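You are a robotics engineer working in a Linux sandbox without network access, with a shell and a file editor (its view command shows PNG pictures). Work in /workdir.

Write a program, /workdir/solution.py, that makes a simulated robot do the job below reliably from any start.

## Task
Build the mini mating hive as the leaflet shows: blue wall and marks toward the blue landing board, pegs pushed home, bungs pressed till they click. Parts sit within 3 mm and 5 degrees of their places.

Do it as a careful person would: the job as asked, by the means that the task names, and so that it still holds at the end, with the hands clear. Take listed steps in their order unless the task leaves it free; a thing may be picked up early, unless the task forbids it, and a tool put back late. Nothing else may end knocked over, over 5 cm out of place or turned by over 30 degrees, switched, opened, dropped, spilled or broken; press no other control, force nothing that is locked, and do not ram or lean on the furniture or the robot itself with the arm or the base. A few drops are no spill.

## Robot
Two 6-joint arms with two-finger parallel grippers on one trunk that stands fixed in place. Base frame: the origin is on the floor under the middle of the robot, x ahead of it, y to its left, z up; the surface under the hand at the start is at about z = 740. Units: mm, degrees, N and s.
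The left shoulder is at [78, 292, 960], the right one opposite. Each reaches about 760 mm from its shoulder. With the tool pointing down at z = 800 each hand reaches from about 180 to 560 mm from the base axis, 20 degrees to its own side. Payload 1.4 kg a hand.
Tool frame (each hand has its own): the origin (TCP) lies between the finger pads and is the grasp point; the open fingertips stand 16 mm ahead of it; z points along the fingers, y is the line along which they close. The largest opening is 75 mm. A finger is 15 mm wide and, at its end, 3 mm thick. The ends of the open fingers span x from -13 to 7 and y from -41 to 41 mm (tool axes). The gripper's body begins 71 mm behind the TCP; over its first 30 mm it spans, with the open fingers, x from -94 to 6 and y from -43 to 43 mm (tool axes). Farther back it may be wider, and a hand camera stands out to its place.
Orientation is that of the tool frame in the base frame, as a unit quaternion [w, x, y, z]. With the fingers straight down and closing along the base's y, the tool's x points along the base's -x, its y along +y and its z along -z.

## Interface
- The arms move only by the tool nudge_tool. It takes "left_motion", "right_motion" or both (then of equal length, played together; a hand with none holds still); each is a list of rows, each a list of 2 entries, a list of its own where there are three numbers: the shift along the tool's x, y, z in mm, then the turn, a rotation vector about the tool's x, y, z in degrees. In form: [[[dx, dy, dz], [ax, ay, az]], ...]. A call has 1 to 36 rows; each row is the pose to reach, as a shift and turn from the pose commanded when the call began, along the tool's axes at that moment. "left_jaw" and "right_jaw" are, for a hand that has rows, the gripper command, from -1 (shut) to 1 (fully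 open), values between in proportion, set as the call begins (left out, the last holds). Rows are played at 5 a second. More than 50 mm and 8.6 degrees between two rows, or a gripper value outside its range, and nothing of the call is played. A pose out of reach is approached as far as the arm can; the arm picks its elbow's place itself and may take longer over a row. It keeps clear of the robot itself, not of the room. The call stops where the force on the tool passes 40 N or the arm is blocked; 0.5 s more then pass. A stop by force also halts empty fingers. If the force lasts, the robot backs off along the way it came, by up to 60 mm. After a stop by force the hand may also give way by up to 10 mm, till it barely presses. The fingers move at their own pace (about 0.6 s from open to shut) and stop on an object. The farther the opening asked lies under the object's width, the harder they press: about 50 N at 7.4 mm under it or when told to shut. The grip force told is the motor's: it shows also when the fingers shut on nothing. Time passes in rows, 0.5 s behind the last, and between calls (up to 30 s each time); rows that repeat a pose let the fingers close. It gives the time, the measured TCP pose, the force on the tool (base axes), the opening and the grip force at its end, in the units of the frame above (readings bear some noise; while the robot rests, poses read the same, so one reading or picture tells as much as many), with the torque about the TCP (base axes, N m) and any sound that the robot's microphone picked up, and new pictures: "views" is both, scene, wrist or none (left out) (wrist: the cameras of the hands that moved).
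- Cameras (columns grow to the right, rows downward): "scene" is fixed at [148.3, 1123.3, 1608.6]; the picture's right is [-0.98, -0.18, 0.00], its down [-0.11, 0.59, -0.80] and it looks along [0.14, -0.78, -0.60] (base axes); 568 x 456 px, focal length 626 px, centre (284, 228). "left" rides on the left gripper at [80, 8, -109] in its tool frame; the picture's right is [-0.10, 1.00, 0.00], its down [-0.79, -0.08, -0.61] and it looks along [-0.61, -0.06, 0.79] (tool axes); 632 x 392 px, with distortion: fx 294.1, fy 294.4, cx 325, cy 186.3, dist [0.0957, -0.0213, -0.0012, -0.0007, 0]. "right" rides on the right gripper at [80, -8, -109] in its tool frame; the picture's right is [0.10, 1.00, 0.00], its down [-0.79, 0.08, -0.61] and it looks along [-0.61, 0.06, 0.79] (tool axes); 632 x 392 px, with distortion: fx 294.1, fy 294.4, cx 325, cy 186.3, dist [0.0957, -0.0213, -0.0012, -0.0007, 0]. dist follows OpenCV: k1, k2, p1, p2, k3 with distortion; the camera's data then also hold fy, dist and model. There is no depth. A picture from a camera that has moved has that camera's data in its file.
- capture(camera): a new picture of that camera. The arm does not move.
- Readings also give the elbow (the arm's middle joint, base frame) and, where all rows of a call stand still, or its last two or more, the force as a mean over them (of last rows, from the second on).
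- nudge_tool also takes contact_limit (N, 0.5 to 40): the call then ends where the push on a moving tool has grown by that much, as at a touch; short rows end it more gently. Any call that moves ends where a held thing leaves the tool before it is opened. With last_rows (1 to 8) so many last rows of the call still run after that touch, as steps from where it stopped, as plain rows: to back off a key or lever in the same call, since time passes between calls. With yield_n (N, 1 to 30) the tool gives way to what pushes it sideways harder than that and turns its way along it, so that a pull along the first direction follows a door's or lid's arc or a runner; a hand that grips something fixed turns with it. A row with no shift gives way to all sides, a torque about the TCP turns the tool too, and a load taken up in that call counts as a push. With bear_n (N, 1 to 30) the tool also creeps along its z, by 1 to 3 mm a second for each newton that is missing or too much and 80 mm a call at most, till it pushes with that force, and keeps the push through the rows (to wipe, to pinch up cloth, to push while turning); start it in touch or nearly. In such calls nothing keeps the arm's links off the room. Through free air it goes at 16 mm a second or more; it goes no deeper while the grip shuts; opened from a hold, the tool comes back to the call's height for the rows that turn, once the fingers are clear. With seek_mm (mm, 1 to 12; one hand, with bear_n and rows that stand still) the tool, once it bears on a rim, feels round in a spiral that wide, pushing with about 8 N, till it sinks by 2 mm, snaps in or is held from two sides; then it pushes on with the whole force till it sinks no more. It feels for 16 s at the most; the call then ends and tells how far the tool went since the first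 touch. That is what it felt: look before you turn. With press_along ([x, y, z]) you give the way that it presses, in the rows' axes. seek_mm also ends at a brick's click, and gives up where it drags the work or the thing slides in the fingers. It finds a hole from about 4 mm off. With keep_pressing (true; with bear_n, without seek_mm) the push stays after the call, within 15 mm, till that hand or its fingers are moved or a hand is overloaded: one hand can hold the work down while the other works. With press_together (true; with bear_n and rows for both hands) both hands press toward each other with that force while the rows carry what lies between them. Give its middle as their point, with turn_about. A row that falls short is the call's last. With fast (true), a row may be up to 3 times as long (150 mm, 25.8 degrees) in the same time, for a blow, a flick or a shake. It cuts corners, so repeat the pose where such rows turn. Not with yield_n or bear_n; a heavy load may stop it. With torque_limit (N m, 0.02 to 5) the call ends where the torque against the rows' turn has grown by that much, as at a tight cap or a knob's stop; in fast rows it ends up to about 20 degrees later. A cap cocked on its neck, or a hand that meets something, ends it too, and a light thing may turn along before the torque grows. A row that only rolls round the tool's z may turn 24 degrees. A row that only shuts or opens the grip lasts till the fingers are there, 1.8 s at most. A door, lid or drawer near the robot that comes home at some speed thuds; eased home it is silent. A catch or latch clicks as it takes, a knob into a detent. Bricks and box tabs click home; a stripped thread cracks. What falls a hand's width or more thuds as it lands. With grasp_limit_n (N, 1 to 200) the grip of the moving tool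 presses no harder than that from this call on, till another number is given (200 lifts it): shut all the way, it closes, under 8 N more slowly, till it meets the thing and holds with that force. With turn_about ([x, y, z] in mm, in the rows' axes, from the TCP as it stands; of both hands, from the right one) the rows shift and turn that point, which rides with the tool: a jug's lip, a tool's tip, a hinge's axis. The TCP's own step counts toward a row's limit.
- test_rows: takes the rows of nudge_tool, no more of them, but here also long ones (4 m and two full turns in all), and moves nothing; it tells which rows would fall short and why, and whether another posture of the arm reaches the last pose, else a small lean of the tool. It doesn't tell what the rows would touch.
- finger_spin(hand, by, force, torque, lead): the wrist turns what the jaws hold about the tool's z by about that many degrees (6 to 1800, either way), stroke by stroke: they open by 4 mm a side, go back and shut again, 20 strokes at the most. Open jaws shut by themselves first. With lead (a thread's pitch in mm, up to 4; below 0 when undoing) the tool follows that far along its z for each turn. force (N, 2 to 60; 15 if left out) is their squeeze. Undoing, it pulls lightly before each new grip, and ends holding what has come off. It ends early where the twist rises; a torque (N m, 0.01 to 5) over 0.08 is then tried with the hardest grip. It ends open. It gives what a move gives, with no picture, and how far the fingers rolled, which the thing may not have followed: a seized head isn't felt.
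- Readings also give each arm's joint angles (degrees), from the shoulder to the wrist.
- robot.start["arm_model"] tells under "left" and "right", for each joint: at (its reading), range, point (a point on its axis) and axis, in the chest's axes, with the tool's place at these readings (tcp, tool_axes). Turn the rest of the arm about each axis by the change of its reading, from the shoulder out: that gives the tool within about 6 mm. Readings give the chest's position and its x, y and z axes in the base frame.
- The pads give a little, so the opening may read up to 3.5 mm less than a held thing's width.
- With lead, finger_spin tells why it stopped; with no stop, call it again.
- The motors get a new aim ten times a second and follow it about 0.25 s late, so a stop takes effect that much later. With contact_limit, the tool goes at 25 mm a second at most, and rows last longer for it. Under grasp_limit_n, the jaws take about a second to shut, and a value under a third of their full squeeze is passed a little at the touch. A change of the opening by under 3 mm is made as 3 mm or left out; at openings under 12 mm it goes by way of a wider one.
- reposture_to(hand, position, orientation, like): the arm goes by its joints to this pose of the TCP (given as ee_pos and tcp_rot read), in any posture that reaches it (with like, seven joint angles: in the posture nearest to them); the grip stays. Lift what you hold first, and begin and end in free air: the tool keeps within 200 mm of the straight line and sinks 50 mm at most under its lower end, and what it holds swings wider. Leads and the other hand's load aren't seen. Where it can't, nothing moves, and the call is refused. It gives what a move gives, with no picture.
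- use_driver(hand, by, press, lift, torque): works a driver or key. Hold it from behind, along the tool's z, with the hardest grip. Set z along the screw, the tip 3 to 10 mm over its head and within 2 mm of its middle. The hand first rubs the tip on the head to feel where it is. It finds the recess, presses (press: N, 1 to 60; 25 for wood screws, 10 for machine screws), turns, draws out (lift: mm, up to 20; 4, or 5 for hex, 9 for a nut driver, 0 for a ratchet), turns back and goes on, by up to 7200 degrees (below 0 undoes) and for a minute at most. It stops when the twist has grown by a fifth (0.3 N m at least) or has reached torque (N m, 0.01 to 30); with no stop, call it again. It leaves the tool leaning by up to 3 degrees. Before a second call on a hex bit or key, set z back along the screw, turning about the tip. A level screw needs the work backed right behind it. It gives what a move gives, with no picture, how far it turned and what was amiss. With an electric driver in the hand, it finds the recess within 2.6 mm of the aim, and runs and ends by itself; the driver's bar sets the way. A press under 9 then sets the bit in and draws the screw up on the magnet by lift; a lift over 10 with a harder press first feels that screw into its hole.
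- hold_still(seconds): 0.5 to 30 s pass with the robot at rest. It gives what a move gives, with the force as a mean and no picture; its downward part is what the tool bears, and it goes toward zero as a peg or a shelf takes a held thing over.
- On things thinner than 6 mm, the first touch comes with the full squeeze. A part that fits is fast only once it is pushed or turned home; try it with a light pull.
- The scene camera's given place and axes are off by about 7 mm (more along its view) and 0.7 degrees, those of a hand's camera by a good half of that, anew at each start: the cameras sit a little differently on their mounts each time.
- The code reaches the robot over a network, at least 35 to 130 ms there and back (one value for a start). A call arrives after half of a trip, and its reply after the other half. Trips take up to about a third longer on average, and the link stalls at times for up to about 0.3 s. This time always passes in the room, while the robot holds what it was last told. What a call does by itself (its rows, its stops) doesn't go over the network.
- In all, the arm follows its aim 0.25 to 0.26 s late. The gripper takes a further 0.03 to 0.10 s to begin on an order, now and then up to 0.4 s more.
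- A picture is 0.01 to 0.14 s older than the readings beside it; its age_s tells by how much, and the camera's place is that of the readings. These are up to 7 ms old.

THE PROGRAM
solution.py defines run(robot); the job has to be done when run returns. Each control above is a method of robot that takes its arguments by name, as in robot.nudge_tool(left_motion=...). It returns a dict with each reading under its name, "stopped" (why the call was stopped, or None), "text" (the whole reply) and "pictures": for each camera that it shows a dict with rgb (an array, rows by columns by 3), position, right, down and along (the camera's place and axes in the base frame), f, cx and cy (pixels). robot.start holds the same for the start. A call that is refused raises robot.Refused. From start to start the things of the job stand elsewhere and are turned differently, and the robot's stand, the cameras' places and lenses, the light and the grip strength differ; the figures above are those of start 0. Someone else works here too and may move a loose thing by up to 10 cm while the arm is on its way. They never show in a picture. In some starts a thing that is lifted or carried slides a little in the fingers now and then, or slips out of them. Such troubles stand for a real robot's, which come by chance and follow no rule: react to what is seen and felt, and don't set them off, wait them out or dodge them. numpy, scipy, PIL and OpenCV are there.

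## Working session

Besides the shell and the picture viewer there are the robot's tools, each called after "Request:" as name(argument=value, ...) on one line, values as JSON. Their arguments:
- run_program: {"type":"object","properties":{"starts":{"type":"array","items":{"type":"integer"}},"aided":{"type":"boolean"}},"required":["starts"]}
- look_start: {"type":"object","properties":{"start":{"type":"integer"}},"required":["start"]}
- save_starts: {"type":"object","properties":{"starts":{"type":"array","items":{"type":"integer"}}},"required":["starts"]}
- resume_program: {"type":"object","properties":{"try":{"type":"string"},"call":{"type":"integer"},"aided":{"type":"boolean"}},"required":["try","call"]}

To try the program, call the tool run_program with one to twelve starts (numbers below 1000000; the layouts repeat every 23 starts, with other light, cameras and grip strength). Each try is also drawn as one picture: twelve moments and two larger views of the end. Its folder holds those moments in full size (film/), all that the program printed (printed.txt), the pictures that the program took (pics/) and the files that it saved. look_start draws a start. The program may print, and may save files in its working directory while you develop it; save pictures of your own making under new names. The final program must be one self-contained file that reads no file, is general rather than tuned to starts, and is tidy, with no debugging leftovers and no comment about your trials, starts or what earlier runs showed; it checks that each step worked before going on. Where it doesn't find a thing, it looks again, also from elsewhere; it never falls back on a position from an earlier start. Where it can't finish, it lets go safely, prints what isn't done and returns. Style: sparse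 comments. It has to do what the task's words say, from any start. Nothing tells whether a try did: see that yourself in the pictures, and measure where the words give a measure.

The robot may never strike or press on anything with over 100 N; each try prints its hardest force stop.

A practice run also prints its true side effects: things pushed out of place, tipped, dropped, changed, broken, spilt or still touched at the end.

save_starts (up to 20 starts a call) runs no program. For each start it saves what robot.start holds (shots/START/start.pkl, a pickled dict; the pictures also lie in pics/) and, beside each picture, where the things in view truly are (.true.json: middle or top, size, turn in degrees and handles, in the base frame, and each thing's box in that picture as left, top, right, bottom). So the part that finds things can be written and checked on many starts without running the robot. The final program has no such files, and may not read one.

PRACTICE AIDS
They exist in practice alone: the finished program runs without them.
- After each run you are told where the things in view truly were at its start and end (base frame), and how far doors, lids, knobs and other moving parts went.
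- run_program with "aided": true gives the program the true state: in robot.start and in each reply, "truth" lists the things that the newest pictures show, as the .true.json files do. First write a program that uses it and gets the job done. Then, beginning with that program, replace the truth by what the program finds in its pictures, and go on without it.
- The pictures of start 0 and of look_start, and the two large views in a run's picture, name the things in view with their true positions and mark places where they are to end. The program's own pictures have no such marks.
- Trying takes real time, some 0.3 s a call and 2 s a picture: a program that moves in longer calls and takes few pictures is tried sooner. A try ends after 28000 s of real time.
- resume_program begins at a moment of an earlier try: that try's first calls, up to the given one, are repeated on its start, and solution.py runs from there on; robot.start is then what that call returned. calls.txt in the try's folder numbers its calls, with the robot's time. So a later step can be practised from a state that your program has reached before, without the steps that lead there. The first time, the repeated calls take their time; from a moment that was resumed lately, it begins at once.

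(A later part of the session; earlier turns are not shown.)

Request:
run_program(starts=[0,1,2,3,4,5,6,7,8,9,10,11], aided=true)

```text
start 0: the program ran to its end; ended at 1751 s after 887 calls; force stops 0; side effects: mn peg is still touched; picture: runs/023_start0/film.png
truly, at the start (base frame, mm): hive floor middle [395.0, 73.0, 747.0], turned -91.0 degrees; long side wall middle [475.0, 361.0, 807.0], turned -96.0 degrees; long side wall middle [508.0, 357.0, 807.0], turned -96.0 degrees; entrance wall middle [373.0, 372.0, 811.0], turned -96.0 degrees; vent wall middle [406.0, 369.0, 811.0], turned -96.0 degrees; feeder partition middle [442.0, 365.0, 800.0], turned -96.0 degrees; floor screen middle [229.0, 190.0, 750.0], turned 6.0 degrees; feeder cup middle [485.0, -299.0, 788.0], turned -70.0 degrees; feeder ladder middle [490.0, -427.0, 789.0], turned 71.0 degrees; mini frame middle [491.0, -163.0, 788.0], turned -91.0 degrees; mini frame middle [529.0, -163.0, 788.0], turned -91.0 degrees; mini frame middle [567.0, -164.0, 788.0], turned -91.0 degrees; mini frame middle [605.0, -164.0, 788.0], turned -91.0 degrees; entrance slide middle [211.0, 104.0, 798.0], turned -96.0 degrees; vent slide middle [540.0, 148.0, 744.0], turned 4.0 degrees; inner cover middle [333.0, -209.0, 751.0], turned -95.0 degrees
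truly, at the end (base frame, mm): hive floor middle [394.0, 76.0, 747.0], turned -91.0 degrees; long side wall middle [454.0, 63.0, 798.0], turned -91.0 degrees; long side wall middle [334.0, 64.0, 798.0], turned -91.0 degrees; entrance wall middle [396.0, 169.0, 817.0], turned 179.0 degrees; vent wall middle [393.0, -43.0, 817.0], turned -1.0 degrees; feeder partition middle [394.0, 9.0, 805.0], turned 179.0 degrees; mini frame middle [396.0, 138.0, 816.0], turned -1.0 degrees; mini frame middle [394.0, 105.0, 816.0], turned 179.0 degrees; mini frame middle [394.0, 71.0, 816.0], turned 179.0 degrees; mini frame middle [395.0, 37.0, 816.0], turned 179.0 degrees; entrance slide middle [396.0, 179.0, 803.0], turned 179.0 degrees; inner cover middle [394.0, 63.0, 867.0], turned -91.0 degrees; hive lid middle [394.0, 64.0, 872.0], turned -91.0 degrees; locking peg middle [542.0, 28.0, 750.0], turned -87.0 degrees; locking peg middle [398.0, 185.0, 873.0], turned -91.0 degrees; bung middle [260.0, 8.0, 765.0], turned 165.0 degrees
Cap()
seated 16 failed [] cpu 180

start 1: the program ran to its end; ended at 1750 s after 840 calls; force stops 0; side effects: mn plug is still touched; picture: runs/023_start1/film.png
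truly, at the start (base frame, mm): hive floor middle [445.0, 139.0, 747.0], turned -96.0 degrees; long side wall middle [520.0, 470.0, 807.0], turned -87.0 degrees; long side wall middle [553.0, 472.0, 807.0], turned -87.0 degrees; entrance wall middle [418.0, 465.0, 811.0], turned -87.0 degrees; vent wall middle [451.0, 467.0, 811.0], turned -87.0 degrees; feeder partition middle [487.0, 468.0, 800.0], turned -87.0 degrees; floor screen middle [286.0, 206.0, 750.0], turned 98.0 degrees; feeder cup middle [663.0, -261.0, 788.0], turned 42.0 degrees; feeder ladder middle [402.0, -283.0, 789.0], turned 66.0 degrees; mini frame middle [452.0, -118.0, 788.0], turned -114.0 degrees; mini frame middle [487.0, -133.0, 788.0], turned -114.0 degrees; mini frame middle [522.0, -149.0, 788.0], turned -114.0 degrees; mini frame middle [556.0, -164.0, 788.0], turned -114.0 degrees; entrance slide middle [203.0, 108.0, 798.0], turned -89.0 degrees; vent slide middle [249.0, 109.0, 798.0], turned -89.0 degrees; inner cover middle [254.0, -207.0, 751.0], turned -103.0 degrees
truly, at the end (base frame, mm): hive floor middle [444.0, 138.0, 747.0], turned -96.0 degrees; long side wall middle [502.0, 120.0, 798.0], turned -96.0 degrees; long side wall middle [383.0, 133.0, 798.0], turned -96.0 degrees; entrance wall middle [454.0, 232.0, 817.0], turned 174.0 degrees; vent wall middle [431.0, 21.0, 817.0], turned -6.0 degrees; feeder partition middle [436.0, 72.0, 805.0], turned 174.0 degrees; entrance slide middle [455.0, 242.0, 803.0], turned 174.0 degrees; inner cover middle [442.0, 127.0, 867.0], turned -96.0 degrees; hive lid middle [443.0, 127.0, 872.0], turned -96.0 degrees; locking peg middle [454.0, 228.0, 873.0], turned -96.0 degrees; locking peg middle [432.0, 26.0, 873.0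], turned 84.0 degrees; bung middle [506.0, -322.0, 757.0], turned -21.0 degrees; bung middle [449.0, 185.0, 889.0], turned 96.0 degrees; mating hive leaflet middle [709.0, 178.0, 873.0], turned -94.0 degrees; small parts rack middle [233.0, 51.0, 765.0], turned -88.0 degrees; wall rack middle [487.0, 468.0, 762.0], turned -87.0 degrees
Cap()
seated 18 failed [] cpu 162

start 2: the program ran to its end; ended at 399 s after 171 calls; force stops 0; side effects: mn side is still touched; picture: runs/023_start2/film.png
truly, at the start (base frame, mm): hive floor middle [445.0, 130.0, 747.0], turned -90.0 degrees; long side wall middle [555.0, 459.0, 807.0], turned -93.0 degrees; long side wall middle [588.0, 457.0, 807.0], turned -93.0 degrees; entrance wall middle [453.0, 466.0, 811.0], turned -93.0 degrees; vent wall middle [486.0, 464.0, 811.0], turned -93.0 degrees; feeder partition middle [522.0, 461.0, 800.0], turned -93.0 degrees; floor screen middle [288.0, 225.0, 750.0], turned 6.0 degrees; feeder cup middle [465.0, -255.0, 788.0], turned 68.0 degrees; feeder ladder middle [678.0, -213.0, 789.0], turned -178.0 degrees; mini frame middle [442.0, -118.0, 788.0], turned -97.0 degrees; mini frame middle [480.0, -122.0, 788.0], turned -97.0 degrees; mini frame middle [517.0, -127.0, 788.0], turned -97.0 degrees; mini frame middle [555.0, -132.0, 788.0], turned -97.0 degrees; entrance slide middle [236.0, 102.0, 798.0], turned -87.0 degrees; vent slide middle [592.0, 52.0, 744.0], turned -150.0 degrees; inner cover middle [306.0, -195.0, 751.0], turned -97.0 degrees
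truly, at the end (base frame, mm): hive floor middle [445.0, 132.0, 747.0], turned -90.0 degrees; long side wall middle [550.0, 448.0, 834.0], turned -95.0 degrees; long side wall middle [587.0, 434.0, 807.0], turned -95.0 degrees; entrance wall middle [451.0, 446.0, 811.0], turned -95.0 degrees; vent wall middle [484.0, 444.0, 811.0], turned -95.0 degrees; feeder partition middle [521.0, 440.0, 800.0], turned -95.0 degrees; floor screen middle [444.0, 144.0, 760.0], turned -90.0 degrees; feeder cup middle [465.0, -255.0, 788.0], turned 68.0 degrees; feeder ladder middle [678.0, -213.0, 789.0], turned -178.0 degrees; mini frame middle [442.0, -118.0, 788.0], turned -97.0 degrees; mini frame middle [480.0, -122.0, 788.0], turned -97.0 degrees; mini frame middle [517.0, -127.0, 788.0], turned -97.0 degrees; mini frame middle [555.0, -132.0, 788.0], turned -97.0 degrees; entrance slide middle [236.0, 102.0, 798.0], turned -87.0 degrees; vent slide middle [453.0, -412.0, 752.0], turned 166.0 degrees; inner cover middle [306.0, -195.0, 751.0], turned -97.0 degrees
seated 1 failed ['long wall'] cpu 94

start 3: the program ran to its end; ended at 1754 s after 889 calls; force stops 1, the hardest at 40 N; side effects: mn peg is still touched; picture: runs/023_start3/film.png
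truly, at the start (base frame, mm): hive floor middle [395.0, 80.0, 747.0], turned -90.0 degrees; long side wall middle [504.0, 351.0, 807.0], turned -80.0 degrees; long side wall middle [537.0, 357.0, 807.0], turned -80.0 degrees; entrance wall middle [404.0, 333.0, 811.0], turned -80.0 degrees; vent wall middle [436.0, 339.0, 811.0], turned -80.0 degrees; feeder partition middle [472.0, 345.0, 800.0], turned -80.0 degrees; floor screen middle [223.0, 167.0, 750.0], turned -33.0 degrees; feeder cup middle [620.0, -341.0, 788.0], turned 88.0 degrees; feeder ladder middle [464.0, -339.0, 789.0], turned 118.0 degrees; mini frame middle [391.0, -158.0, 788.0], turned -121.0 degrees; mini frame middle [423.0, -178.0, 788.0], turned -121.0 degrees; mini frame middle [456.0, -198.0, 788.0], turned -121.0 degrees; mini frame middle [488.0, -218.0, 788.0], turned -121.0 degrees; entrance slide middle [303.0, 106.0, 754.0], turned 128.0 degrees; vent slide middle [553.0, -6.0, 744.0], turned -155.0 degrees; inner cover middle [246.0, -230.0, 751.0], turned -91.0 degrees
truly, at the end (base frame, mm): hive floor middle [397.0, 82.0, 747.0], turned -90.0 degrees; long side wall middle [457.0, 69.0, 798.0], turned -90.0 degrees; long side wall middle [337.0, 69.0, 798.0], turned -90.0 degrees; entrance wall middle [397.0, 175.0, 817.0], turned 180.0 degrees; vent wall middle [397.0, -37.0, 817.0], turned 0.0 degrees; feeder partition middle [397.0, 15.0, 805.0], turned 0.0 degrees; vent slide middle [397.0, -47.0, 803.0], turned 0.0 degrees; inner cover middle [397.0, 69.0, 867.0], turned -90.0 degrees; hive lid middle [397.0, 69.0, 872.0], turned -90.0 degrees; locking peg middle [397.0, 171.0, 873.0], turned -90.0 degrees; locking peg middle [274.0, 407.0, 771.0], turned -123.0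 degrees; bung middle [341.0, -443.0, 753.0], turned -165.0 degrees; bung middle [523.0, 136.0, 753.0], turned 116.0 degrees; wall rack middle [472.0, 345.0, 762.0], turned -80.0 degrees; small parts rack middle [217.0, -5.0, 765.0], turned -86.0 degrees
Cap()
seated 17 failed [] cpu 147

start 4: the program ran to its end; ended at 1752 s after 894 calls; force stops 0; side effects: mn plug is still touched; picture: runs/023_start4/film.png
truly, at the start (base frame, mm): hive floor middle [467.0, 32.0, 747.0], turned -91.0 degrees; long side wall middle [566.0, 351.0, 807.0], turned -97.0 degrees; long side wall middle [599.0, 347.0, 807.0], turned -97.0 degrees; entrance wall middle [465.0, 363.0, 811.0], turned -97.0 degrees; vent wall middle [497.0, 359.0, 811.0], turned -97.0 degrees; feeder partition middle [533.0, 355.0, 800.0], turned -97.0 degrees; floor screen middle [313.0, 119.0, 750.0], turned 110.0 degrees; feeder cup middle [346.0, -473.0, 788.0], turned 160.0 degrees; feeder ladder middle [433.0, -384.0, 789.0], turned 149.0 degrees; mini frame middle [422.0, -213.0, 788.0], turned -101.0 degrees; mini frame middle [459.0, -221.0, 788.0], turned -101.0 degrees; mini frame middle [497.0, -229.0, 788.0], turned -101.0 degrees; mini frame middle [534.0, -236.0, 788.0], turned -101.0 degrees; entrance slide middle [243.0, 19.0, 798.0], turned -90.0 degrees; vent slide middle [289.0, 18.0, 798.0], turned -90.0 degrees; inner cover middle [285.0, -288.0, 751.0], turned -92.0 degrees
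truly, at the end (base frame, mm): hive floor middle [469.0, 32.0, 747.0], turned -91.0 degrees; long side wall middle [529.0, 18.0, 798.0], turned -91.0 degrees; long side wall middle [409.0, 21.0, 798.0], turned -91.0 degrees; entrance wall middle [471.0, 126.0, 816.0], turned 179.0 degrees; vent wall middle [467.0, -86.0, 816.0], turned -1.0 degrees; feeder partition middle [468.0, -35.0, 805.0], turned 179.0 degrees; mini frame middle [471.0, 94.0, 816.0], turned 179.0 degrees; entrance slide middle [471.0, 136.0, 803.0], turned 179.0 degrees; vent slide middle [467.0, -96.0, 803.0], turned -1.0 degrees; inner cover middle [468.0, 19.0, 867.0], turned -91.0 degrees; hive lid middle [469.0, 20.0, 872.0], turned -91.0 degrees; locking peg middle [471.0, 123.0, 873.0], turned -92.0 degrees; locking peg middle [467.0, -82.0, 873.0], turned 90.0 degrees; bung middle [470.0, 77.0, 880.0], turned 153.0 degrees; bung middle [284.0, 218.0, 946.0], turned -34.0 degrees; small parts rack middle [271.0, -39.0, 765.0], turned -90.0 degrees
Cap()
seated 19 failed [] cpu 171

start 5: the program ran to its end; ended at 1755 s after 897 calls; force stops 0; side effects: none; picture: runs/023_start5/film.png
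truly, at the start (base frame, mm): hive floor middle [477.0, 12.0, 747.0], turned -91.0 degrees; long side wall middle [530.0, 373.0, 807.0], turned -98.0 degrees; long side wall middle [563.0, 369.0, 807.0], turned -98.0 degrees; entrance wall middle [429.0, 388.0, 811.0], turned -98.0 degrees; vent wall middle [461.0, 383.0, 811.0], turned -98.0 degrees; feeder partition middle [497.0, 378.0, 800.0], turned -98.0 degrees; floor screen middle [266.0, 140.0, 750.0], turned -2.0 degrees; feeder cup middle [619.0, -286.0, 788.0], turned 156.0 degrees; feeder ladder middle [478.0, -450.0, 789.0], turned 128.0 degrees; mini frame middle [416.0, -232.0, 788.0], turned -86.0 degrees; mini frame middle [454.0, -229.0, 788.0], turned -86.0 degrees; mini frame middle [492.0, -226.0, 788.0], turned -86.0 degrees; mini frame middle [530.0, -224.0, 788.0], turned -86.0 degrees; entrance slide middle [207.0, 21.0, 744.0], turned 167.0 degrees; vent slide middle [269.0, -170.0, 744.0], turned 43.0 degrees; inner cover middle [298.0, -361.0, 751.0], turned -95.0 degrees
truly, at the end (base frame, mm): hive floor middle [476.0, 11.0, 747.0], turned -91.0 degrees; long side wall middle [536.0, -3.0, 798.0], turned -91.0 degrees; long side wall middle [416.0, -1.0, 798.0], turned -91.0 degrees; entrance wall middle [478.0, 104.0, 816.0], turned 179.0 degrees; vent wall middle [474.0, -108.0, 817.0], turned -1.0 degrees; feeder partition middle [475.0, -56.0, 805.0], turned 179.0 degrees; entrance slide middle [478.0, 114.0, 803.0], turned 179.0 degrees; vent slide middle [474.0, -118.0, 803.0], turned -1.0 degrees; inner cover middle [476.0, -1.0, 867.0], turned -91.0 degrees; hive lid middle [476.0, -2.0, 872.0], turned -91.0 degrees; locking peg middle [474.0, -104.0, 873.0], turned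 89.0 degrees; locking peg middle [478.0, 99.0, 873.0], turned -91.0 degrees; bung middle [477.0, 57.0, 880.0], turned 71.0 degrees; bung middle [505.0, -75.0, 879.0], turned -102.0 degrees; frame rack middle [472.0, -228.0, 757.0], turned -86.0 degrees; small parts rack middle [275.0, -32.0, 765.0], turned -84.0 degrees
Cap()
seated 20 failed [] cpu 149

start 6: the program ran to its end; ended at 1751 s after 862 calls; force stops 0; side effects: mn plug is still touched; picture: runs/023_start6/film.png
truly, at the start (base frame, mm): hive floor middle [445.0, 80.0, 747.0], turned -90.0 degrees; long side wall middle [559.0, 359.0, 807.0], turned -80.0 degrees; long side wall middle [592.0, 364.0, 807.0], turned -80.0 degrees; entrance wall middle [458.0, 341.0, 811.0], turned -80.0 degrees; vent wall middle [491.0, 347.0, 811.0], turned -80.0 degrees; feeder partition middle [527.0, 353.0, 800.0], turned -80.0 degrees; floor screen middle [280.0, 193.0, 750.0], turned -99.0 degrees; feeder cup middle [637.0, -296.0, 788.0], turned 38.0 degrees; feeder ladder middle [533.0, -386.0, 789.0], turned 57.0 degrees; mini frame middle [434.0, -186.0, 788.0], turned -103.0 degrees; mini frame middle [471.0, -195.0, 788.0], turned -103.0 degrees; mini frame middle [508.0, -204.0, 788.0], turned -103.0 degrees; mini frame middle [545.0, -213.0, 788.0], turned -103.0 degrees; entrance slide middle [271.0, -63.0, 751.0], turned -163.0 degrees; vent slide middle [297.0, 68.0, 798.0], turned -90.0 degrees; inner cover middle [298.0, -254.0, 751.0], turned -97.0 degrees
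truly, at the end (base frame, mm): hive floor middle [449.0, 83.0, 747.0], turned -92.0 degrees; long side wall middle [509.0, 69.0, 798.0], turned -92.0 degrees; long side wall middle [389.0, 72.0, 798.0], turned -92.0 degrees; vent wall middle [446.0, -35.0, 816.0], turned -2.0 degrees; feeder partition middle [447.0, 16.0, 805.0], turned 178.0 degrees; feeder cup middle [447.0, -7.0, 798.0], turned 178.0 degrees; vent slide middle [446.0, -45.0, 803.0], turned -2.0 degrees; inner cover middle [449.0, 70.0, 867.0], turned -92.0 degrees; hive lid middle [449.0, 70.0, 872.0], turned -92.0 degrees; locking peg middle [452.0, 172.0, 873.0], turned -92.0 degrees; locking peg middle [446.0, -31.0, 873.0], turned 89.0 degrees; bung middle [476.0, -8.0, 897.0], turned -80.0 degrees; bung middle [451.0, 128.0, 879.0], turned 34.0 degrees; frame rack middle [489.0, -199.0, 757.0], turned -103.0 degrees; small parts rack middle [278.0, 10.0, 765.0], turned -90.0 degrees; mating hive leaflet middle [751.0, 3.0, 873.0], turned -82.0 degrees
Cap()
seated 19 failed [] cpu 163

start 7: the program ran to its end; ended at 1751 s after 890 calls; force stops 0; side effects: mn lid is still touched; picture: runs/023_start7/film.png
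truly, at the start (base frame, mm): hive floor middle [509.0, 32.0, 747.0], turned -84.0 degrees; long side wall middle [595.0, 379.0, 807.0], turned -77.0 degrees; long side wall middle [627.0, 386.0, 807.0], turned -77.0 degrees; entrance wall middle [495.0, 356.0, 811.0], turned -77.0 degrees; vent wall middle [527.0, 364.0, 811.0], turned -77.0 degrees; feeder partition middle [563.0, 371.0, 800.0], turned -77.0 degrees; floor screen middle [306.0, 135.0, 750.0], turned -92.0 degrees; feeder cup middle [664.0, -321.0, 788.0], turned -54.0 degrees; feeder ladder middle [710.0, -410.0, 789.0], turned -11.0 degrees; mini frame middle [462.0, -201.0, 788.0], turned -92.0 degrees; mini frame middle [500.0, -203.0, 788.0], turned -92.0 degrees; mini frame middle [538.0, -204.0, 788.0], turned -92.0 degrees; mini frame middle [576.0, -206.0, 788.0], turned -92.0 degrees; entrance slide middle [276.0, 29.0, 798.0], turned -90.0 degrees; vent slide middle [322.0, 30.0, 798.0], turned -90.0 degrees; inner cover middle [329.0, -252.0, 751.0], turned -90.0 degrees
truly, at the end (base frame, mm): hive floor middle [509.0, 28.0, 747.0], turned -84.0 degrees; long side wall middle [570.0, 22.0, 798.0], turned -84.0 degrees; long side wall middle [451.0, 9.0, 798.0], turned -84.0 degrees; entrance wall middle [500.0, 121.0, 817.0], turned -174.0 degrees; vent wall middle [522.0, -90.0, 817.0], turned 6.0 degrees; feeder partition middle [517.0, -38.0, 805.0], turned 6.0 degrees; feeder cup middle [519.0, -62.0, 798.0], turned 6.0 degrees; feeder ladder middle [521.0, -60.0, 803.0], turned 6.0 degrees; mini frame middle [503.0, 90.0, 816.0], turned -174.0 degrees; mini frame middle [506.0, 56.0, 816.0], turned -174.0 degrees; mini frame middle [511.0, 23.0, 816.0], turned -174.0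 degrees; mini frame middle [514.0, -11.0, 816.0], turned -174.0 degrees; entrance slide middle [498.0, 131.0, 803.0], turned -174.0 degrees; inner cover middle [511.0, 16.0, 867.0], turned -84.0 degrees; hive lid middle [512.0, 17.0, 898.0], turned -84.0 degrees; locking peg middle [280.0, -85.0, 760.0], turned -89.0 degrees
Cap()
seated 15 failed [] cpu 191

start 8: the program ran to its end; ended at 1751 s after 785 calls; force stops 0; side effects: mn lid is still touched; picture: runs/023_start8/film.png
truly, at the start (base frame, mm): hive floor middle [511.0, 77.0, 747.0], turned -95.0 degrees; long side wall middle [585.0, 387.0, 807.0], turned -73.0 degrees; long side wall middle [617.0, 396.0, 807.0], turned -73.0 degrees; entrance wall middle [488.0, 356.0, 811.0], turned -73.0 degrees; vent wall middle [519.0, 366.0, 811.0], turned -73.0 degrees; feeder partition middle [554.0, 377.0, 800.0], turned -73.0 degrees; floor screen middle [331.0, 186.0, 750.0], turned -84.0 degrees; feeder cup middle [660.0, -403.0, 788.0], turned -152.0 degrees; feeder ladder middle [651.0, -329.0, 789.0], turned -178.0 degrees; mini frame middle [463.0, -187.0, 788.0], turned -94.0 degrees; mini frame middle [501.0, -190.0, 788.0], turned -94.0 degrees; mini frame middle [538.0, -193.0, 788.0], turned -94.0 degrees; mini frame middle [576.0, -196.0, 788.0], turned -94.0 degrees; entrance slide middle [316.0, 80.0, 798.0], turned -95.0 degrees; vent slide middle [362.0, 77.0, 798.0], turned -95.0 degrees; inner cover middle [341.0, -226.0, 751.0], turned -87.0 degrees
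truly, at the end (base frame, mm): hive floor middle [511.0, 78.0, 747.0], turned -95.0 degrees; long side wall middle [570.0, 60.0, 798.0], turned -95.0 degrees; long side wall middle [450.0, 70.0, 798.0], turned -95.0 degrees; entrance wall middle [519.0, 170.0, 817.0], turned 175.0 degrees; vent wall middle [501.0, -41.0, 817.0], turned -5.0 degrees; feeder partition middle [506.0, 11.0, 805.0], turned -5.0 degrees; feeder cup middle [504.0, -13.0, 798.0], turned -5.0 degrees; feeder ladder middle [506.0, -12.0, 803.0], turned 176.0 degrees; mini frame middle [516.0, 140.0, 816.0], turned 175.0 degrees; mini frame middle [514.0, 106.0, 816.0], turned 175.0 degrees; mini frame middle [510.0, 72.0, 816.0], turned 175.0 degrees; mini frame middle [508.0, 38.0, 817.0], turned 175.0 degrees; entrance slide middle [520.0, 180.0, 803.0], turned 175.0 degrees; inner cover middle [510.0, 64.0, 867.0], turned -95.0 degrees; hive lid middle [511.0, 67.0, 897.0], turned -95.0 degrees; locking peg middle [315.0, -42.0, 760.0], turned 111.0 degrees
Cap()
seated 15 failed [] cpu 266

start 9: the program ran to its end; ended at 740 s after 351 calls; force stops 0; side effects: mn door is still touched; picture: runs/023_start9/film.png
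truly, at the start (base frame, mm): hive floor middle [395.0, 48.0, 747.0], turned -91.0 degrees; long side wall middle [470.0, 333.0, 807.0], turned -88.0 degrees; long side wall middle [503.0, 334.0, 807.0], turned -88.0 degrees; entrance wall middle [368.0, 328.0, 811.0], turned -88.0 degrees; vent wall middle [400.0, 330.0, 811.0], turned -88.0 degrees; feeder partition middle [437.0, 331.0, 800.0], turned -88.0 degrees; floor screen middle [229.0, 127.0, 750.0], turned -68.0 degrees; feeder cup middle [577.0, -341.0, 788.0], turned -160.0 degrees; feeder ladder middle [377.0, -468.0, 789.0], turned -151.0 degrees; mini frame middle [425.0, -208.0, 788.0], turned -83.0 degrees; mini frame middle [463.0, -203.0, 788.0], turned -83.0 degrees; mini frame middle [501.0, -199.0, 788.0], turned -83.0 degrees; mini frame middle [538.0, -194.0, 788.0], turned -83.0 degrees; entrance slide middle [314.0, 22.0, 757.0], turned 90.0 degrees; vent slide middle [545.0, 180.0, 744.0], turned -23.0 degrees; inner cover middle [259.0, -263.0, 751.0], turned -93.0 degrees
truly, at the end (base frame, mm): hive floor middle [395.0, 48.0, 747.0], turned -91.0 degrees; long side wall middle [470.0, 333.0, 807.0], turned -88.0 degrees; long side wall middle [503.0, 334.0, 807.0], turned -88.0 degrees; entrance wall middle [368.0, 328.0, 811.0], turned -88.0 degrees; vent wall middle [400.0, 330.0, 811.0], turned -88.0 degrees; feeder partition middle [437.0, 331.0, 800.0], turned -88.0 degrees; floor screen middle [223.0, 147.0, 750.0], turned -67.0 degrees; feeder cup middle [577.0, -341.0, 788.0], turned -160.0 degrees; feeder ladder middle [377.0, -468.0, 789.0], turned -151.0 degrees; mini frame middle [425.0, -208.0, 788.0], turned -83.0 degrees; mini frame middle [463.0, -203.0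, 788.0], turned -83.0 degrees; mini frame middle [501.0, -199.0, 788.0], turned -83.0 degrees; mini frame middle [538.0, -194.0, 788.0], turned -83.0 degrees; entrance slide middle [243.0, 573.0, 997.0], turned 149.0 degrees; vent slide middle [472.0, -370.0, 744.0], turned -121.0 degrees; inner cover middle [259.0, -263.0, 751.0], turned -93.0 degrees
seated 0 failed ['screen'] cpu 91

start 10: the program ran to its end; ended at 1173 s after 507 calls; force stops 0; side effects: none; picture: runs/023_start10/film.png
truly, at the start (base frame, mm): hive floor middle [434.0, 22.0, 747.0], turned -89.0 degrees; long side wall middle [474.0, 368.0, 807.0], turned -85.0 degrees; long side wall middle [507.0, 371.0, 807.0], turned -85.0 degrees; entrance wall middle [372.0, 360.0, 811.0], turned -85.0 degrees; vent wall middle [405.0, 363.0, 811.0], turned -85.0 degrees; feeder partition middle [441.0, 366.0, 800.0], turned -85.0 degrees; floor screen middle [266.0, 117.0, 750.0], turned -98.0 degrees; feeder cup middle [519.0, -438.0, 788.0], turned -119.0 degrees; feeder ladder middle [390.0, -465.0, 789.0], turned -117.0 degrees; mini frame middle [403.0, -201.0, 788.0], turned -107.0 degrees; mini frame middle [440.0, -212.0, 788.0], turned -107.0 degrees; mini frame middle [476.0, -223.0, 788.0], turned -107.0 degrees; mini frame middle [513.0, -234.0, 788.0], turned -107.0 degrees; entrance slide middle [209.0, 23.0, 776.0], turned 12.0 degrees; vent slide middle [300.0, -12.0, 765.0], turned -81.0 degrees; inner cover middle [255.0, -313.0, 751.0], turned -100.0 degrees
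truly, at the end (base frame, mm): hive floor middle [434.0, 24.0, 747.0], turned -89.0 degrees; long side wall middle [494.0, 12.0, 798.0], turned -89.0 degrees; long side wall middle [374.0, 11.0, 798.0], turned -89.0 degrees; entrance wall middle [432.0, 117.0, 816.0], turned -179.0 degrees; vent wall middle [435.0, -95.0, 817.0], turned 1.0 degrees; feeder partition middle [434.0, -44.0, 805.0], turned -179.0 degrees; floor screen middle [433.0, 35.0, 760.0], turned -89.0 degrees; feeder cup middle [436.0, -68.0, 798.0], turned 1.0 degrees; feeder ladder middle [436.0, -67.0, 803.0], turned -179.0 degrees; mini frame middle [289.0, -136.0, 765.0], turned 112.0 degrees; mini frame middle [440.0, -212.0, 788.0], turned -107.0 degrees; mini frame middle [476.0, -223.0, 788.0], turned -107.0 degrees; mini frame middle [513.0, -234.0, 788.0], turned -107.0 degrees; entrance slide middle [209.0, 23.0, 776.0], turned 12.0 degrees; vent slide middle [300.0, -12.0, 765.0], turned -81.0 degrees; inner cover middle [255.0, -313.0, 751.0], turned -100.0 degrees
seated 8 failed ['frame', 'frame', 'frame'] cpu 230

start 11: the program ran to its end; ended at 229 s after 103 calls; force stops 0; side effects: mn side is still touched; picture: runs/023_start11/film.png
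truly, at the start (base frame, mm): hive floor middle [445.0, 30.0, 747.0], turned -90.0 degrees; long side wall middle [572.0, 365.0, 807.0], turned -96.0 degrees; long side wall middle [605.0, 362.0, 807.0], turned -96.0 degrees; entrance wall middle [471.0, 375.0, 811.0], turned -96.0 degrees; vent wall middle [503.0, 372.0, 811.0], turned -96.0 degrees; feeder partition middle [540.0, 369.0, 800.0], turned -96.0 degrees; floor screen middle [285.0, 135.0, 750.0], turned -83.0 degrees; feeder cup middle [588.0, -434.0, 788.0], turned -44.0 degrees; feeder ladder middle [436.0, -384.0, 789.0], turned 4.0 degrees; mini frame middle [464.0, -251.0, 788.0], turned -81.0 degrees; mini frame middle [502.0, -245.0, 788.0], turned -81.0 degrees; mini frame middle [540.0, -239.0, 788.0], turned -81.0 degrees; mini frame middle [577.0, -234.0, 788.0], turned -81.0 degrees; entrance slide middle [246.0, 31.0, 798.0], turned -92.0 degrees; vent slide middle [335.0, -74.0, 752.0], turned -1.0 degrees; inner cover middle [301.0, -291.0, 751.0], turned -86.0 degrees
truly, at the end (base frame, mm): hive floor middle [444.0, 31.0, 747.0], turned -90.0 degrees; long side wall middle [575.0, 366.0, 852.0], turned -96.0 degrees; long side wall middle [606.0, 362.0, 807.0], turned -96.0 degrees; entrance wall middle [471.0, 375.0, 811.0], turned -96.0 degrees; vent wall middle [504.0, 372.0, 811.0], turned -96.0 degrees; feeder partition middle [541.0, 368.0, 800.0], turned -96.0 degrees; floor screen middle [443.0, 42.0, 760.0], turned -90.0 degrees; feeder cup middle [588.0, -434.0, 788.0], turned -44.0 degrees; feeder ladder middle [436.0, -384.0, 789.0], turned 4.0 degrees; mini frame middle [464.0, -251.0, 788.0], turned -81.0 degrees; mini frame middle [502.0, -245.0, 788.0],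 turned -81.0 degrees; mini frame middle [540.0, -239.0, 788.0], turned -81.0 degrees; mini frame middle [577.0, -234.0, 788.0], turned -81.0 degrees; entrance slide middle [246.0, 31.0, 798.0], turned -92.0 degrees; vent slide middle [335.0, -74.0, 752.0], turned -1.0 degrees; inner cover middle [301.0, -291.0, 751.0], turned -86.0 degrees
seated 1 failed ['long wall'] cpu 80
```

```bash
cd /workdir; python sm.py 023; cat dv.py
```

```text
023_start0 1751s ASIDE peg42:L21/26>lay ASIDE bun58:L8>lay scr74:L1+ lon106:L1+ lon138:L1+ blu163:L1+x2 gre189:L2+x2 par215:L1+x2 cup241:R2+x3 lad270:R2+x2 px2 T299(mis) find fra309:R3>pass+x2 fra343:R2+x2 fra369:R2+x2 fra405:R5/8+x2 yel439:L3+ whi460:L10>pass+ cov492:L2+ lid521:L1-x4 T581(mis) find-x6 T656(lid does not go in)-x6 T726(lid does not go in)-x6 T792(lid does not go in)>lay T802(mis) find lid813:R1-+ peg855:R10>pass
023_start1 1750s ASIDE bun42:R35/-26 T52(mis) find bun60:R34/-26 !stopped T71(mis) find ASIDE bun83:R36>lay scr100:L1+ lon128:L1+ lon157:L1+ blu187:L1+x2 gre211:L1+x2 par238:L1+x2 cup264:R8>pass+x3 lad301:R3+x2 px2 fra330:L7/-8+x2 fra359:R5>pass+x2 fra395:R4>pass T406(mis)>pass+x2 fra440:R3+x2 yel468:L3+ dev1.9/0.3 whi489:R4+ cov510:L2-+ lid553:L0 T568(mis) find-x6 T644(lid does not go in)+ peg664:L7/8+ pinch19.8 peg704:R9>lay peg720:L2+ pinch19.5 bun756:L10>pass-x6 T823(bung does not go in)-
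023_start10 1173s ASIDE bun42:L8>lay ASIDE bun66:L9>lay scr84:L1-+ lon130:L1+ lon171:L1+ blu196:L1+x2 gre220:L3+x2 par246:L1+x2 cup268:R3+x2-x5+ find lad350:R2+x2 px2 dev4.0/6.5 lad381:R17/14 T384(mis) find fra394:R2 !stopped T403( is now the measured one) find T449(frame was not found) find T497(frame was not found) find T505(frame cannot be grasped)x3 **FAIL T507(frame cannot be grasped)x6 **FAIL T507(frame cannot be grasped)x6 **FAIL
023_start11 229s ASIDE bun42:L9>lay scr57:R1+ lon89:L7/8 T98(se is out of reach) T99(se is out of reach) T100(se is out of reach) T101(se is out of reach) T102(se is out of reach) T103(se is out of reach) **FAIL
023_start2 399s ASIDE peg42:R29/-8>lay ASIDE bun61:L9>lay ASIDE find whi85:R35/-32 T98(mis) find whi107:R26>lay scr123:L1+ lon152:L5/8>None T166( place for the long wall) T167(se is out of reach) T168(se is out of reach) T169(se is out of reach) T170(se is out of reach) T171(se is out of reach) **FAIL
023_start3 1754s ASIDE bun42:R25>lay ASIDE whi57:R30/-8 !stopped T75( is now the measured one) whi75:R31/14 T78(mis) find whi88:R30/-8>lay ASIDE yel116:R12>lay scr131:L1+ lon162:L1+ lon191:L1+ blu220:L1+x2 gre244:L1+-+ par275:L1+x2 cup299:R5+x2-x6 T382(cup does not go in)+x3 lad408:R2+x2 px2 T435(mis) find dev2.3/0.1 fra445:R3+x2 p fra472:R2+x2 fra495:R1+x2 fra520:R1+x2 yel546:R4+ whi571:R13>pass+ cov606:L2+ lid634:L0-x3+ peg684:L9/20+ pinch20.0 peg727:L9>lay peg743:L2>lay peg758:L2>lay peg773:L2>lay peg789:L2>lay peg804:L2>lay peg820:L2>lay peg835:L2>lay peg850:L2>lay peg865:L2>lay peg880:L2>lay
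023_start4 1752s ASIDE bun42:R25>lay scr58:L1 T60(mis) find scr69:L1+ lon98:L5/8+ lon134:L4/-8+ blu160:L1+x2 gre184:L8/-14 T214(mis) find gre223:L8>pass+x2 par262:L1 T264(mis) find par272:L1+x2 cup299:R2+x3 lad330:R2+x2 px2 fra357:R3-+x2 fra395:R2+x2 fra423:R2+x2 fra452:R1+x2 yel480:L2+ whi503:R2+ cov524:L2+ px2 lid556:L1 T576(mis) find-x5+ peg665:L3 !Nonex3 T682(mis) find peg691:L3+ pinch19.5 peg727:R2+ pinch19.5 bun765:L1-x6 T823(bung does not go in)-x4+ px3 !None p bun881:R9>pass !None
023_start5 1755s ASIDE peg42:R10>lay scr57:L2+ lon86:L6/8+ lon114:L2+ blu146:L1+x2 gre170:L8>pass+x2 par203:L1+x2 cup228:R6/8+x2-x2+ lad285:R2+x2 px2 T314(mis) findx2 dev2.3/0.2 fra375:R2+x2 fra398:R2+x2 fra422:R2+x2 fra444:R1+x2 yel474:R14/-8 !Nonex2>pass+ whi511:L9>pass+ cov547:R2+ lid576:L1-x3+ px2 peg642:L2+ pinch19.5 peg681:R1+ pinch19.5 bun719:L2 !None-+ px3 !None p bun759:R2-x6 T819(bung does not go in)-x6 T866(bung does not go in)-+ px3 !None p
023_start6 1751s ASIDE find bun51:L36>lay ASIDE bun67:L8>lay scr83:L1+ lon114:L1+ lon145:L5/8+ blu178:L1+x2 gre202:L1+x2 par229:L1+x2 cup251:R6/-8+x2-+ find lad303:R2+x2 px2 dev2.3/0.7 fra330:R3-+x2 p fra370:R3+x2 fra398:R2+x2 fra422:R2+x2 yel448:R9>pass+ whi479:R2+ cov502:L2+ lid526:L0-x6 T599(lid does not go in)-+ peg623:R13/-8>pass+ pinch19.9 peg675:L11 T677(mis) find peg685:L19/-20>lay peg702:R2+ pinch19.6 bun740:L5-x2+ px2 dev0.4/5.5 px7 !stopped T800( is now the measured one) dev0.5/5.6 px4 !None p dev2.5/4.7 bun814:L2-x4
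023_start7 1751s ASIDE bun42:R9>lay scr57:L1+ lon89:L7/14+ lon117:L9/20+ blu185:L1 T213(mis) find blu223:L1+x2 gre252:L4+x2 par277:L6/-8+x2 find cup311:R10/26+x2-x4+ findx2 lad405:R2+x2 px2 dev2.0/0.6 fra432:R3+x2 px2 fra461:R2+x2 fra487:R2-+x2 fra520:R3+x2 yel555:L4+ whi576:R3+ cov598:L2-+ px2 lid643:L2 T654(mis) find-x6 T829(lid does not go in)-x2
023_start8 1751s ASIDE bun42:L37/-32 T52(mis) find bun61:L34/-20 !stopped T71( is now the measured one) find bun82:L36/-32 T92(mis) find bun100:L36/-26 T111(mis) find bun120:L34/-20 T131(mis) find bun140:L37/-26 T149(mis) ASIDE bun149:L10 !stopped T159(mis) find bun168:L12 T180(mis) find bun188:R13 T198(mis) find bun207:R18/14 !stopped T220(mis) find bun230:R13 T240(mis) find bun249:R13>lay scr266:L1+ lon301:L13/-8>pass+ p lon345:L6/14+ blu373:L1+x2 gre399:L2+x2 par425:L1+x2 cup453:R9>pass+-+x2 find lad521:R2+x2 p dev3.0/2.4 lad553:R3+x2 px2 dev2.4/0.8 fra586:R5+x2 fra614:R4+x2 fra639:R3+x2 fra665:R2+x2 yel693:L4+ whi714:R2+ cov735:L2+ px2 lid764:L1-
023_start9 730s ASIDE peg42:L9>lay ASIDE bun58:R8>lay ASIDE bun75:R25>lay ASIDE whi91:R29>lay ASIDE yel107:L37>None T116(ace for the yellow slide)>None T118(ace for the yellow slide)>None T120(ace for the yellow slide)>None T122(ace for the yellow slide)>None T124(ace for the yellow slide)>None T126(ace for the yellow slide) **FAIL>None T126(ace for the yellow slide)>None T128(ace for the yellow slide)>None T130(ace for the yellow slide)>None T132(ace for the yellow slide) T133(se is out of reach) T134(se is out of reach) scr136:L1 T151(mis) find scr174:L1 T190(mis) find scr213:L1 T228(mis) find scr249:L1 T265(mis) find scr286:L1 T303(mis) find scr324:L1 T339(mis) **FAIL>None T339(ace for the yellow slide)>None T341(ace for the yellow slide)>None T343(ace for the yellow slide)>None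 T345(ace for the yellow slide)>None T347(ace for the yellow slide)>None T349(ace for the yellow slide)
import sys,re
run,a,b=sys.argv[1],int(sys.argv[2]),int(sys.argv[3]);keep=sys.argv[4:] 
for l in open(f'runs/{run}/dev.txt'):
    w=l.split()
    if len(w)>2 and w[0].isdigit() and a<=int(w[0])<=b:
        if w[2]=='see':
            k=[x for x in w[4:] if any(x.startswith(p) for p in keep)]
            if k:print(w[0],'see',w[3],*k)
        elif w[2]=='aim' and 'aim' not in keep or w[2]=='!!' and '!!' not in keep:pass
        else:
            s=' '.join([w[0]]+w[2:]).replace('[ ','[').replace(' ]',']')
            s=re.sub(r'-?\d\.\d+e[+-]\d+',lambda m:f'{float(m.group()):.1f}',s)
            if 'F' not in keep:s=re.sub(r' F \[[^\]]*\]','',s)
            if 'floor' not in keep:s=re.sub(r' floor \[.*','',s)
            print(s[:170])
```

```bash
cd /workdir && python dv.py 023_start0 492 600 lid cov blu gre flo | cut -c1-130
```

```text
492 see lr flo:84/1350 blu:95/21 gre:80/443 lid:90/10 cov:83/108
492 deviation [0.7 0.2] [0.3 0.2 0.5 -0.1 0. 0.1] 0.0
492 DONE white slide
492 CHECKPOINT 14 cpu 127 rss 303
492 pick cover left seat 1.9 lean 0 w 28.0 [-58. -12. 26. -119. 119. 16.]
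495 see l flo:84/873 gre:81/356 cov:86/493
497 see l flo:81/779 gre:77/287 cov:89/528
499 at grasp [-1.4 -2.1 -2.8 0.4 -0.1 0.1] 37.5
500 at grasp [-1.8 -1.8 -3.1 0.4 -0.3 -0.1] 37.5
501 at grasp [2.2 2.3 1.1 -0.4 0.2 0.1] 37.5
502 width 26.9 28.0 49.9
504 see l flo:82/789 gre:78/263 cov:82/593
504 in hand [-7. -58.2 26.7 119.5 -119.6 -16.]
504 move cover left seat 0.0
505 q left [28. 22. 93. 55. 96. 27.]
507 see rl flo:74/216 gre:100/14 lid:95/43 cov:66/799
507 in hand [-7. -58.1 26.7 119.6 -119.6 -15.8]
509 see rl flo:72/176 gre:100/9 lid:94/32 cov:66/539
509 in hand [-7.1 -58.1 26.7 119.6 -119.6 -15.8]
509 line 29.3 [-3.7 -0.2 28.6] [-0.3 -0.2 -0.1]
511 see rl flo:72/160 gre:100/8 lid:94/34 cov:67/543
511 in hand [-7. -58.1 26.8 119.5 -119.6 -15.8]
511 line 30.7 [-1.3 0.5 28.8] [0. -0.9 -0.2]
512 land 25.3 [-2.3 -0. 23.8] [-0.6 -0.4 -0.1]
513 sweep [1. 0.] 0.6 26.2 [-1.6 -0.5 24.1] [-0.8 -0.6 -0.2]
514 sweep [1. 0.] 1.1 27.1 [-0.4 -0.6 24.3] [-0.8 -1. -0.3]
515 sweep [1. 0.] 1.6 30.4 [2.5 -1.6 25.7] [-1. -1.8 -0.5]
516 ENTER cover 23 try 0 ok 17.3 [1.9 0. 17.] [-0.1 0.1 -0.1]
517 lowered 0.3 [0.5 -0.1 0.] [-0.1 0.1 -0.1]
521 see rl flo:75/766 blu:65/65 gre:89/57 lid:92/79 cov:72/585
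521 deviation [0.4 0.2] [-0.3 -0.3 -0.1 -0.1 -0. -0.2] 0.0
521 DONE cover
521 CHECKPOINT 15 cpu 129 rss 303
521 pick lid left seat 0.6 lean 0 w 15.0 [-4. 0. 25. 0. 180. 0.]
523 see l flo:78/299 blu:85/85 lid:91/275
525 see l flo:80/265 blu:71/100 lid:89/301
527 at grasp [-0.6 0.9 -0.4 -0.3 0.1 0.3] 37.0
528 width 15.6 15.0 50.5
530 see l flo:80/315 blu:73/110 lid:78/367
530 in hand [-3.2 -0.1 25.5 0.3 179.8 0.4]
530 move lid left seat 0.1
532 q left [39. 42. 63. 79. 90. -52.]
534 see rl flo:36/110 lid:86/511 cov:36/110
534 see rl flo:21/110 lid:86/501 cov:21/110
534 in hand [-3.0 -0.1 25.4 0.2 179.8 0.4]
536 see rl flo:53/110 lid:86/551 cov:53/110
536 see rl flo:21/118 lid:85/424 cov:21/118
536 in hand [-3.1 -0.1 25.4 0.2 179.8 0.3]
536 line 27.6 [2.1 -0.4 26.5] [-0.1 0.4 0.1]
538 see rl flo:52/75 lid:86/419 cov:52/75
538 see rl flo:19/114 lid:87/416 cov:19/114
538 in hand [-3.2 -0.1 25.4 0.1 179.9 0.3]
538 line 26.3 [2.8 0.4 25.6] [0.2 0.2 -0.2]
539 land 23.3 [1.9 -0.3 21.4] [-0.3 0.7 -0.2]
540 sweep [-1. -0.] 0.6 24.3 [0.6 -0.7 21.5] [-0.4 1.1 -0.2]
541 sweep [-1. -0.] 0.6 25.2 [-0.5 -1. 21.9] [-0.3 1.3 -0.2]
542 sweep [-1. -0.] 1.1 27.4 [-3.1 -1.5 22.8] [-0.3 1.9 -0.2]
543 ENTER lid 20 try 0 no 20.8 [-1.9 0.2 19.7] [0.4 0.3 0.1]
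546 see rl flo:33/88 lid:85/421 cov:33/88
546 see rl flo:54/123 lid:87/601 cov:54/123
546 shifted
546 in hand [-3.2 -0.0 25.5 0.1 179.6 0.2]
546 line 27.0 [3. -2. 25.9] [0.2 0.4 -2.2]
549 see rl flo:51/76 lid:86/421 cov:51/76
549 see rl flo:22/114 lid:87/423 cov:22/114
549 in hand [-3.2 0.0 25.4 0.1 179.7 0.2]
549 line 27.2 [1.8 0.8 25.8] [0.6 0.3 0.2]
550 land 23.1 [1.1 0.4 21.3] [0.1 0.7 0.1]
551 sweep [-1. -0.] 0.6 24.0 [-0. -0.1 21.7] [0. 1. 0.1]
552 sweep [-1. -0.] 1.1 24.8 [-0.9 -0.4 22.2] [0. 1.2 0.1]
553 sweep [-1. -0.] 1.6 28.3 [-4.9 -1.7 23.7] [-0. 2.1 0.1]
554 ENTER lid 20 try 1 no 20.5 [-1.9 -0.3 20.1] [0.2 -0. -0.]
557 see rl flo:43/79 lid:87/419 cov:43/79
557 see rl flo:28/118 lid:88/425 cov:28/118
557 in hand [-3.3 0. 25.4 0. 179.6 0.2]
557 line 26.7 [2.1 -1.2 25.5] [-0.1 0.5 -0.4]
559 see rl flo:39/74 lid:87/430 cov:39/74
559 see rl flo:57/118 lid:86/619 cov:57/118
559 shifted
559 in hand [-3.2 0. 25.4 -0. 179.7 0.2]
559 line 28.2 [1. -0.3 26.3] [0.4 0.6 -0.1]
562 see rl flo:59/70 lid:84/421 cov:59/70
562 see rl flo:20/107 lid:85/428 cov:20/107
562 in hand [-3.3 0.0 25.4 -0.0 179.6 0.1]
562 line 27.8 [2.4 0.3 26.4] [0.5 0.3 -0.]
563 land 23.8 [1.4 -0.6 21.8] [-0.1 0.9 0.]
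564 sweep [-1. -0.] 0.6 25.1 [-0.2 -1.5 22.2] [-0.2 1.2 -0.1]
565 sweep [-1. -0.] 0.6 26.2 [-1.2 -2. 22.8] [-0.2 1.4 -0.1]
566 sweep [-1. -0.] 1.1 26.8 [-1.9 -2. 23.1] [-0.2 1.6 -0.1]
567 sweep [-1. -0.] 1.6 30.3 [-5.4 -2.6 24.9] [-0.1 2.4 -0.1]
568 ENTER lid 20 try 2 no 20.8 [-2.8 -0.5 20.2] [0.1 -0.2 -0.1]
571 see rl flo:36/72 lid:84/427 cov:36/72
571 see rl flo:35/127 lid:84/426 cov:35/127
571 in hand [-3.3 0.1 25.5 -0.0 179.5 0.1]
571 line 25.9 [-2.8 -0. 25.] [-0. -0.4 0.1]
573 see rl flo:42/73 lid:86/429 cov:42/73
573 see rl flo:42/118 lid:86/427 cov:42/118
573 in hand [-3.3 0.1 25.5 -0.0 179.6 0.1]
573 line 28.0 [-1.9 0.7 25.7] [0.4 -0.8 0.]
574 land 21.0 [-3.1 -0.3 20.3] [-0.3 -0.1 0.1]
575 sweep [1. 0.] 0.6 21.7 [-1.9 -0.2 20.3] [-0.3 -0.5 0.1]
576 sweep [1. 0.] 1.1 23.1 [-0.7 -0.3 20.9] [-0.3 -0.9 0.1]
577 sweep [1. 0.] 1.6 25.8 [2.8 0.2 21.5] [-0.2 -1.8 0.1]
578 ENTER lid 20 try 3 no 21.3 [1.9 0.8 19.3] [0.3 -0.7 0.1]
581 see rl flo:28/72 lid:86/426 cov:28/72
581 see rl flo:35/117 lid:85/434 cov:35/117
581 in hand [-3.3 0.1 25.5 -0.0 179.6 0.1]
581 TROUBLE Mislaid('the floor is not where it was thought to be')
583 find floor
591 see rrrr flo:80/2336 blu:62/61 gre:74/604 lid:89/601 cov:62/547
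591 search floor 0.8 True [392. 67. 740.] [-0. -0. -91.]
591 moved by [0.9 0.1]
591 move lid left seat 0.1
592 q left [39. 42. 62. 81. 90. -52.]
594 see rl flo:34/110 lid:87/507 cov:34/110
594 see rl flo:28/113 lid:87/504 cov:28/113
594 in hand [-3.1 0.1 25.5 -0.0 179.5 -0.0]
596 see rl flo:51/112 lid:87/550 cov:51/112
596 see rl flo:20/113 lid:87/425 cov:20/113
596 in hand [-3.2 0.1 25.5 -0.0 179.6 -0.0]
596 line 28.2 [1.9 -0.3 27.1] [-0. 0.5 0.4]
598 see rl flo:53/72 lid:87/425 cov:53/72
598 see rl flo:55/109 lid:86/610 cov:55/109
598 in hand [-3.2 0.1 25.4 -0.0 179.6 0.0]
598 line 26.6 [2.6 0.6 25.8] [0.3 0.2 0.2]
599 land 22.9 [1.7 -0.5 20.9] [-0.3 0.7 0.2]
600 sweep [-1. -0.] 0.6 24.1 [-0.1 -0.9 21.] [-0.4 1.2 0.2]
```

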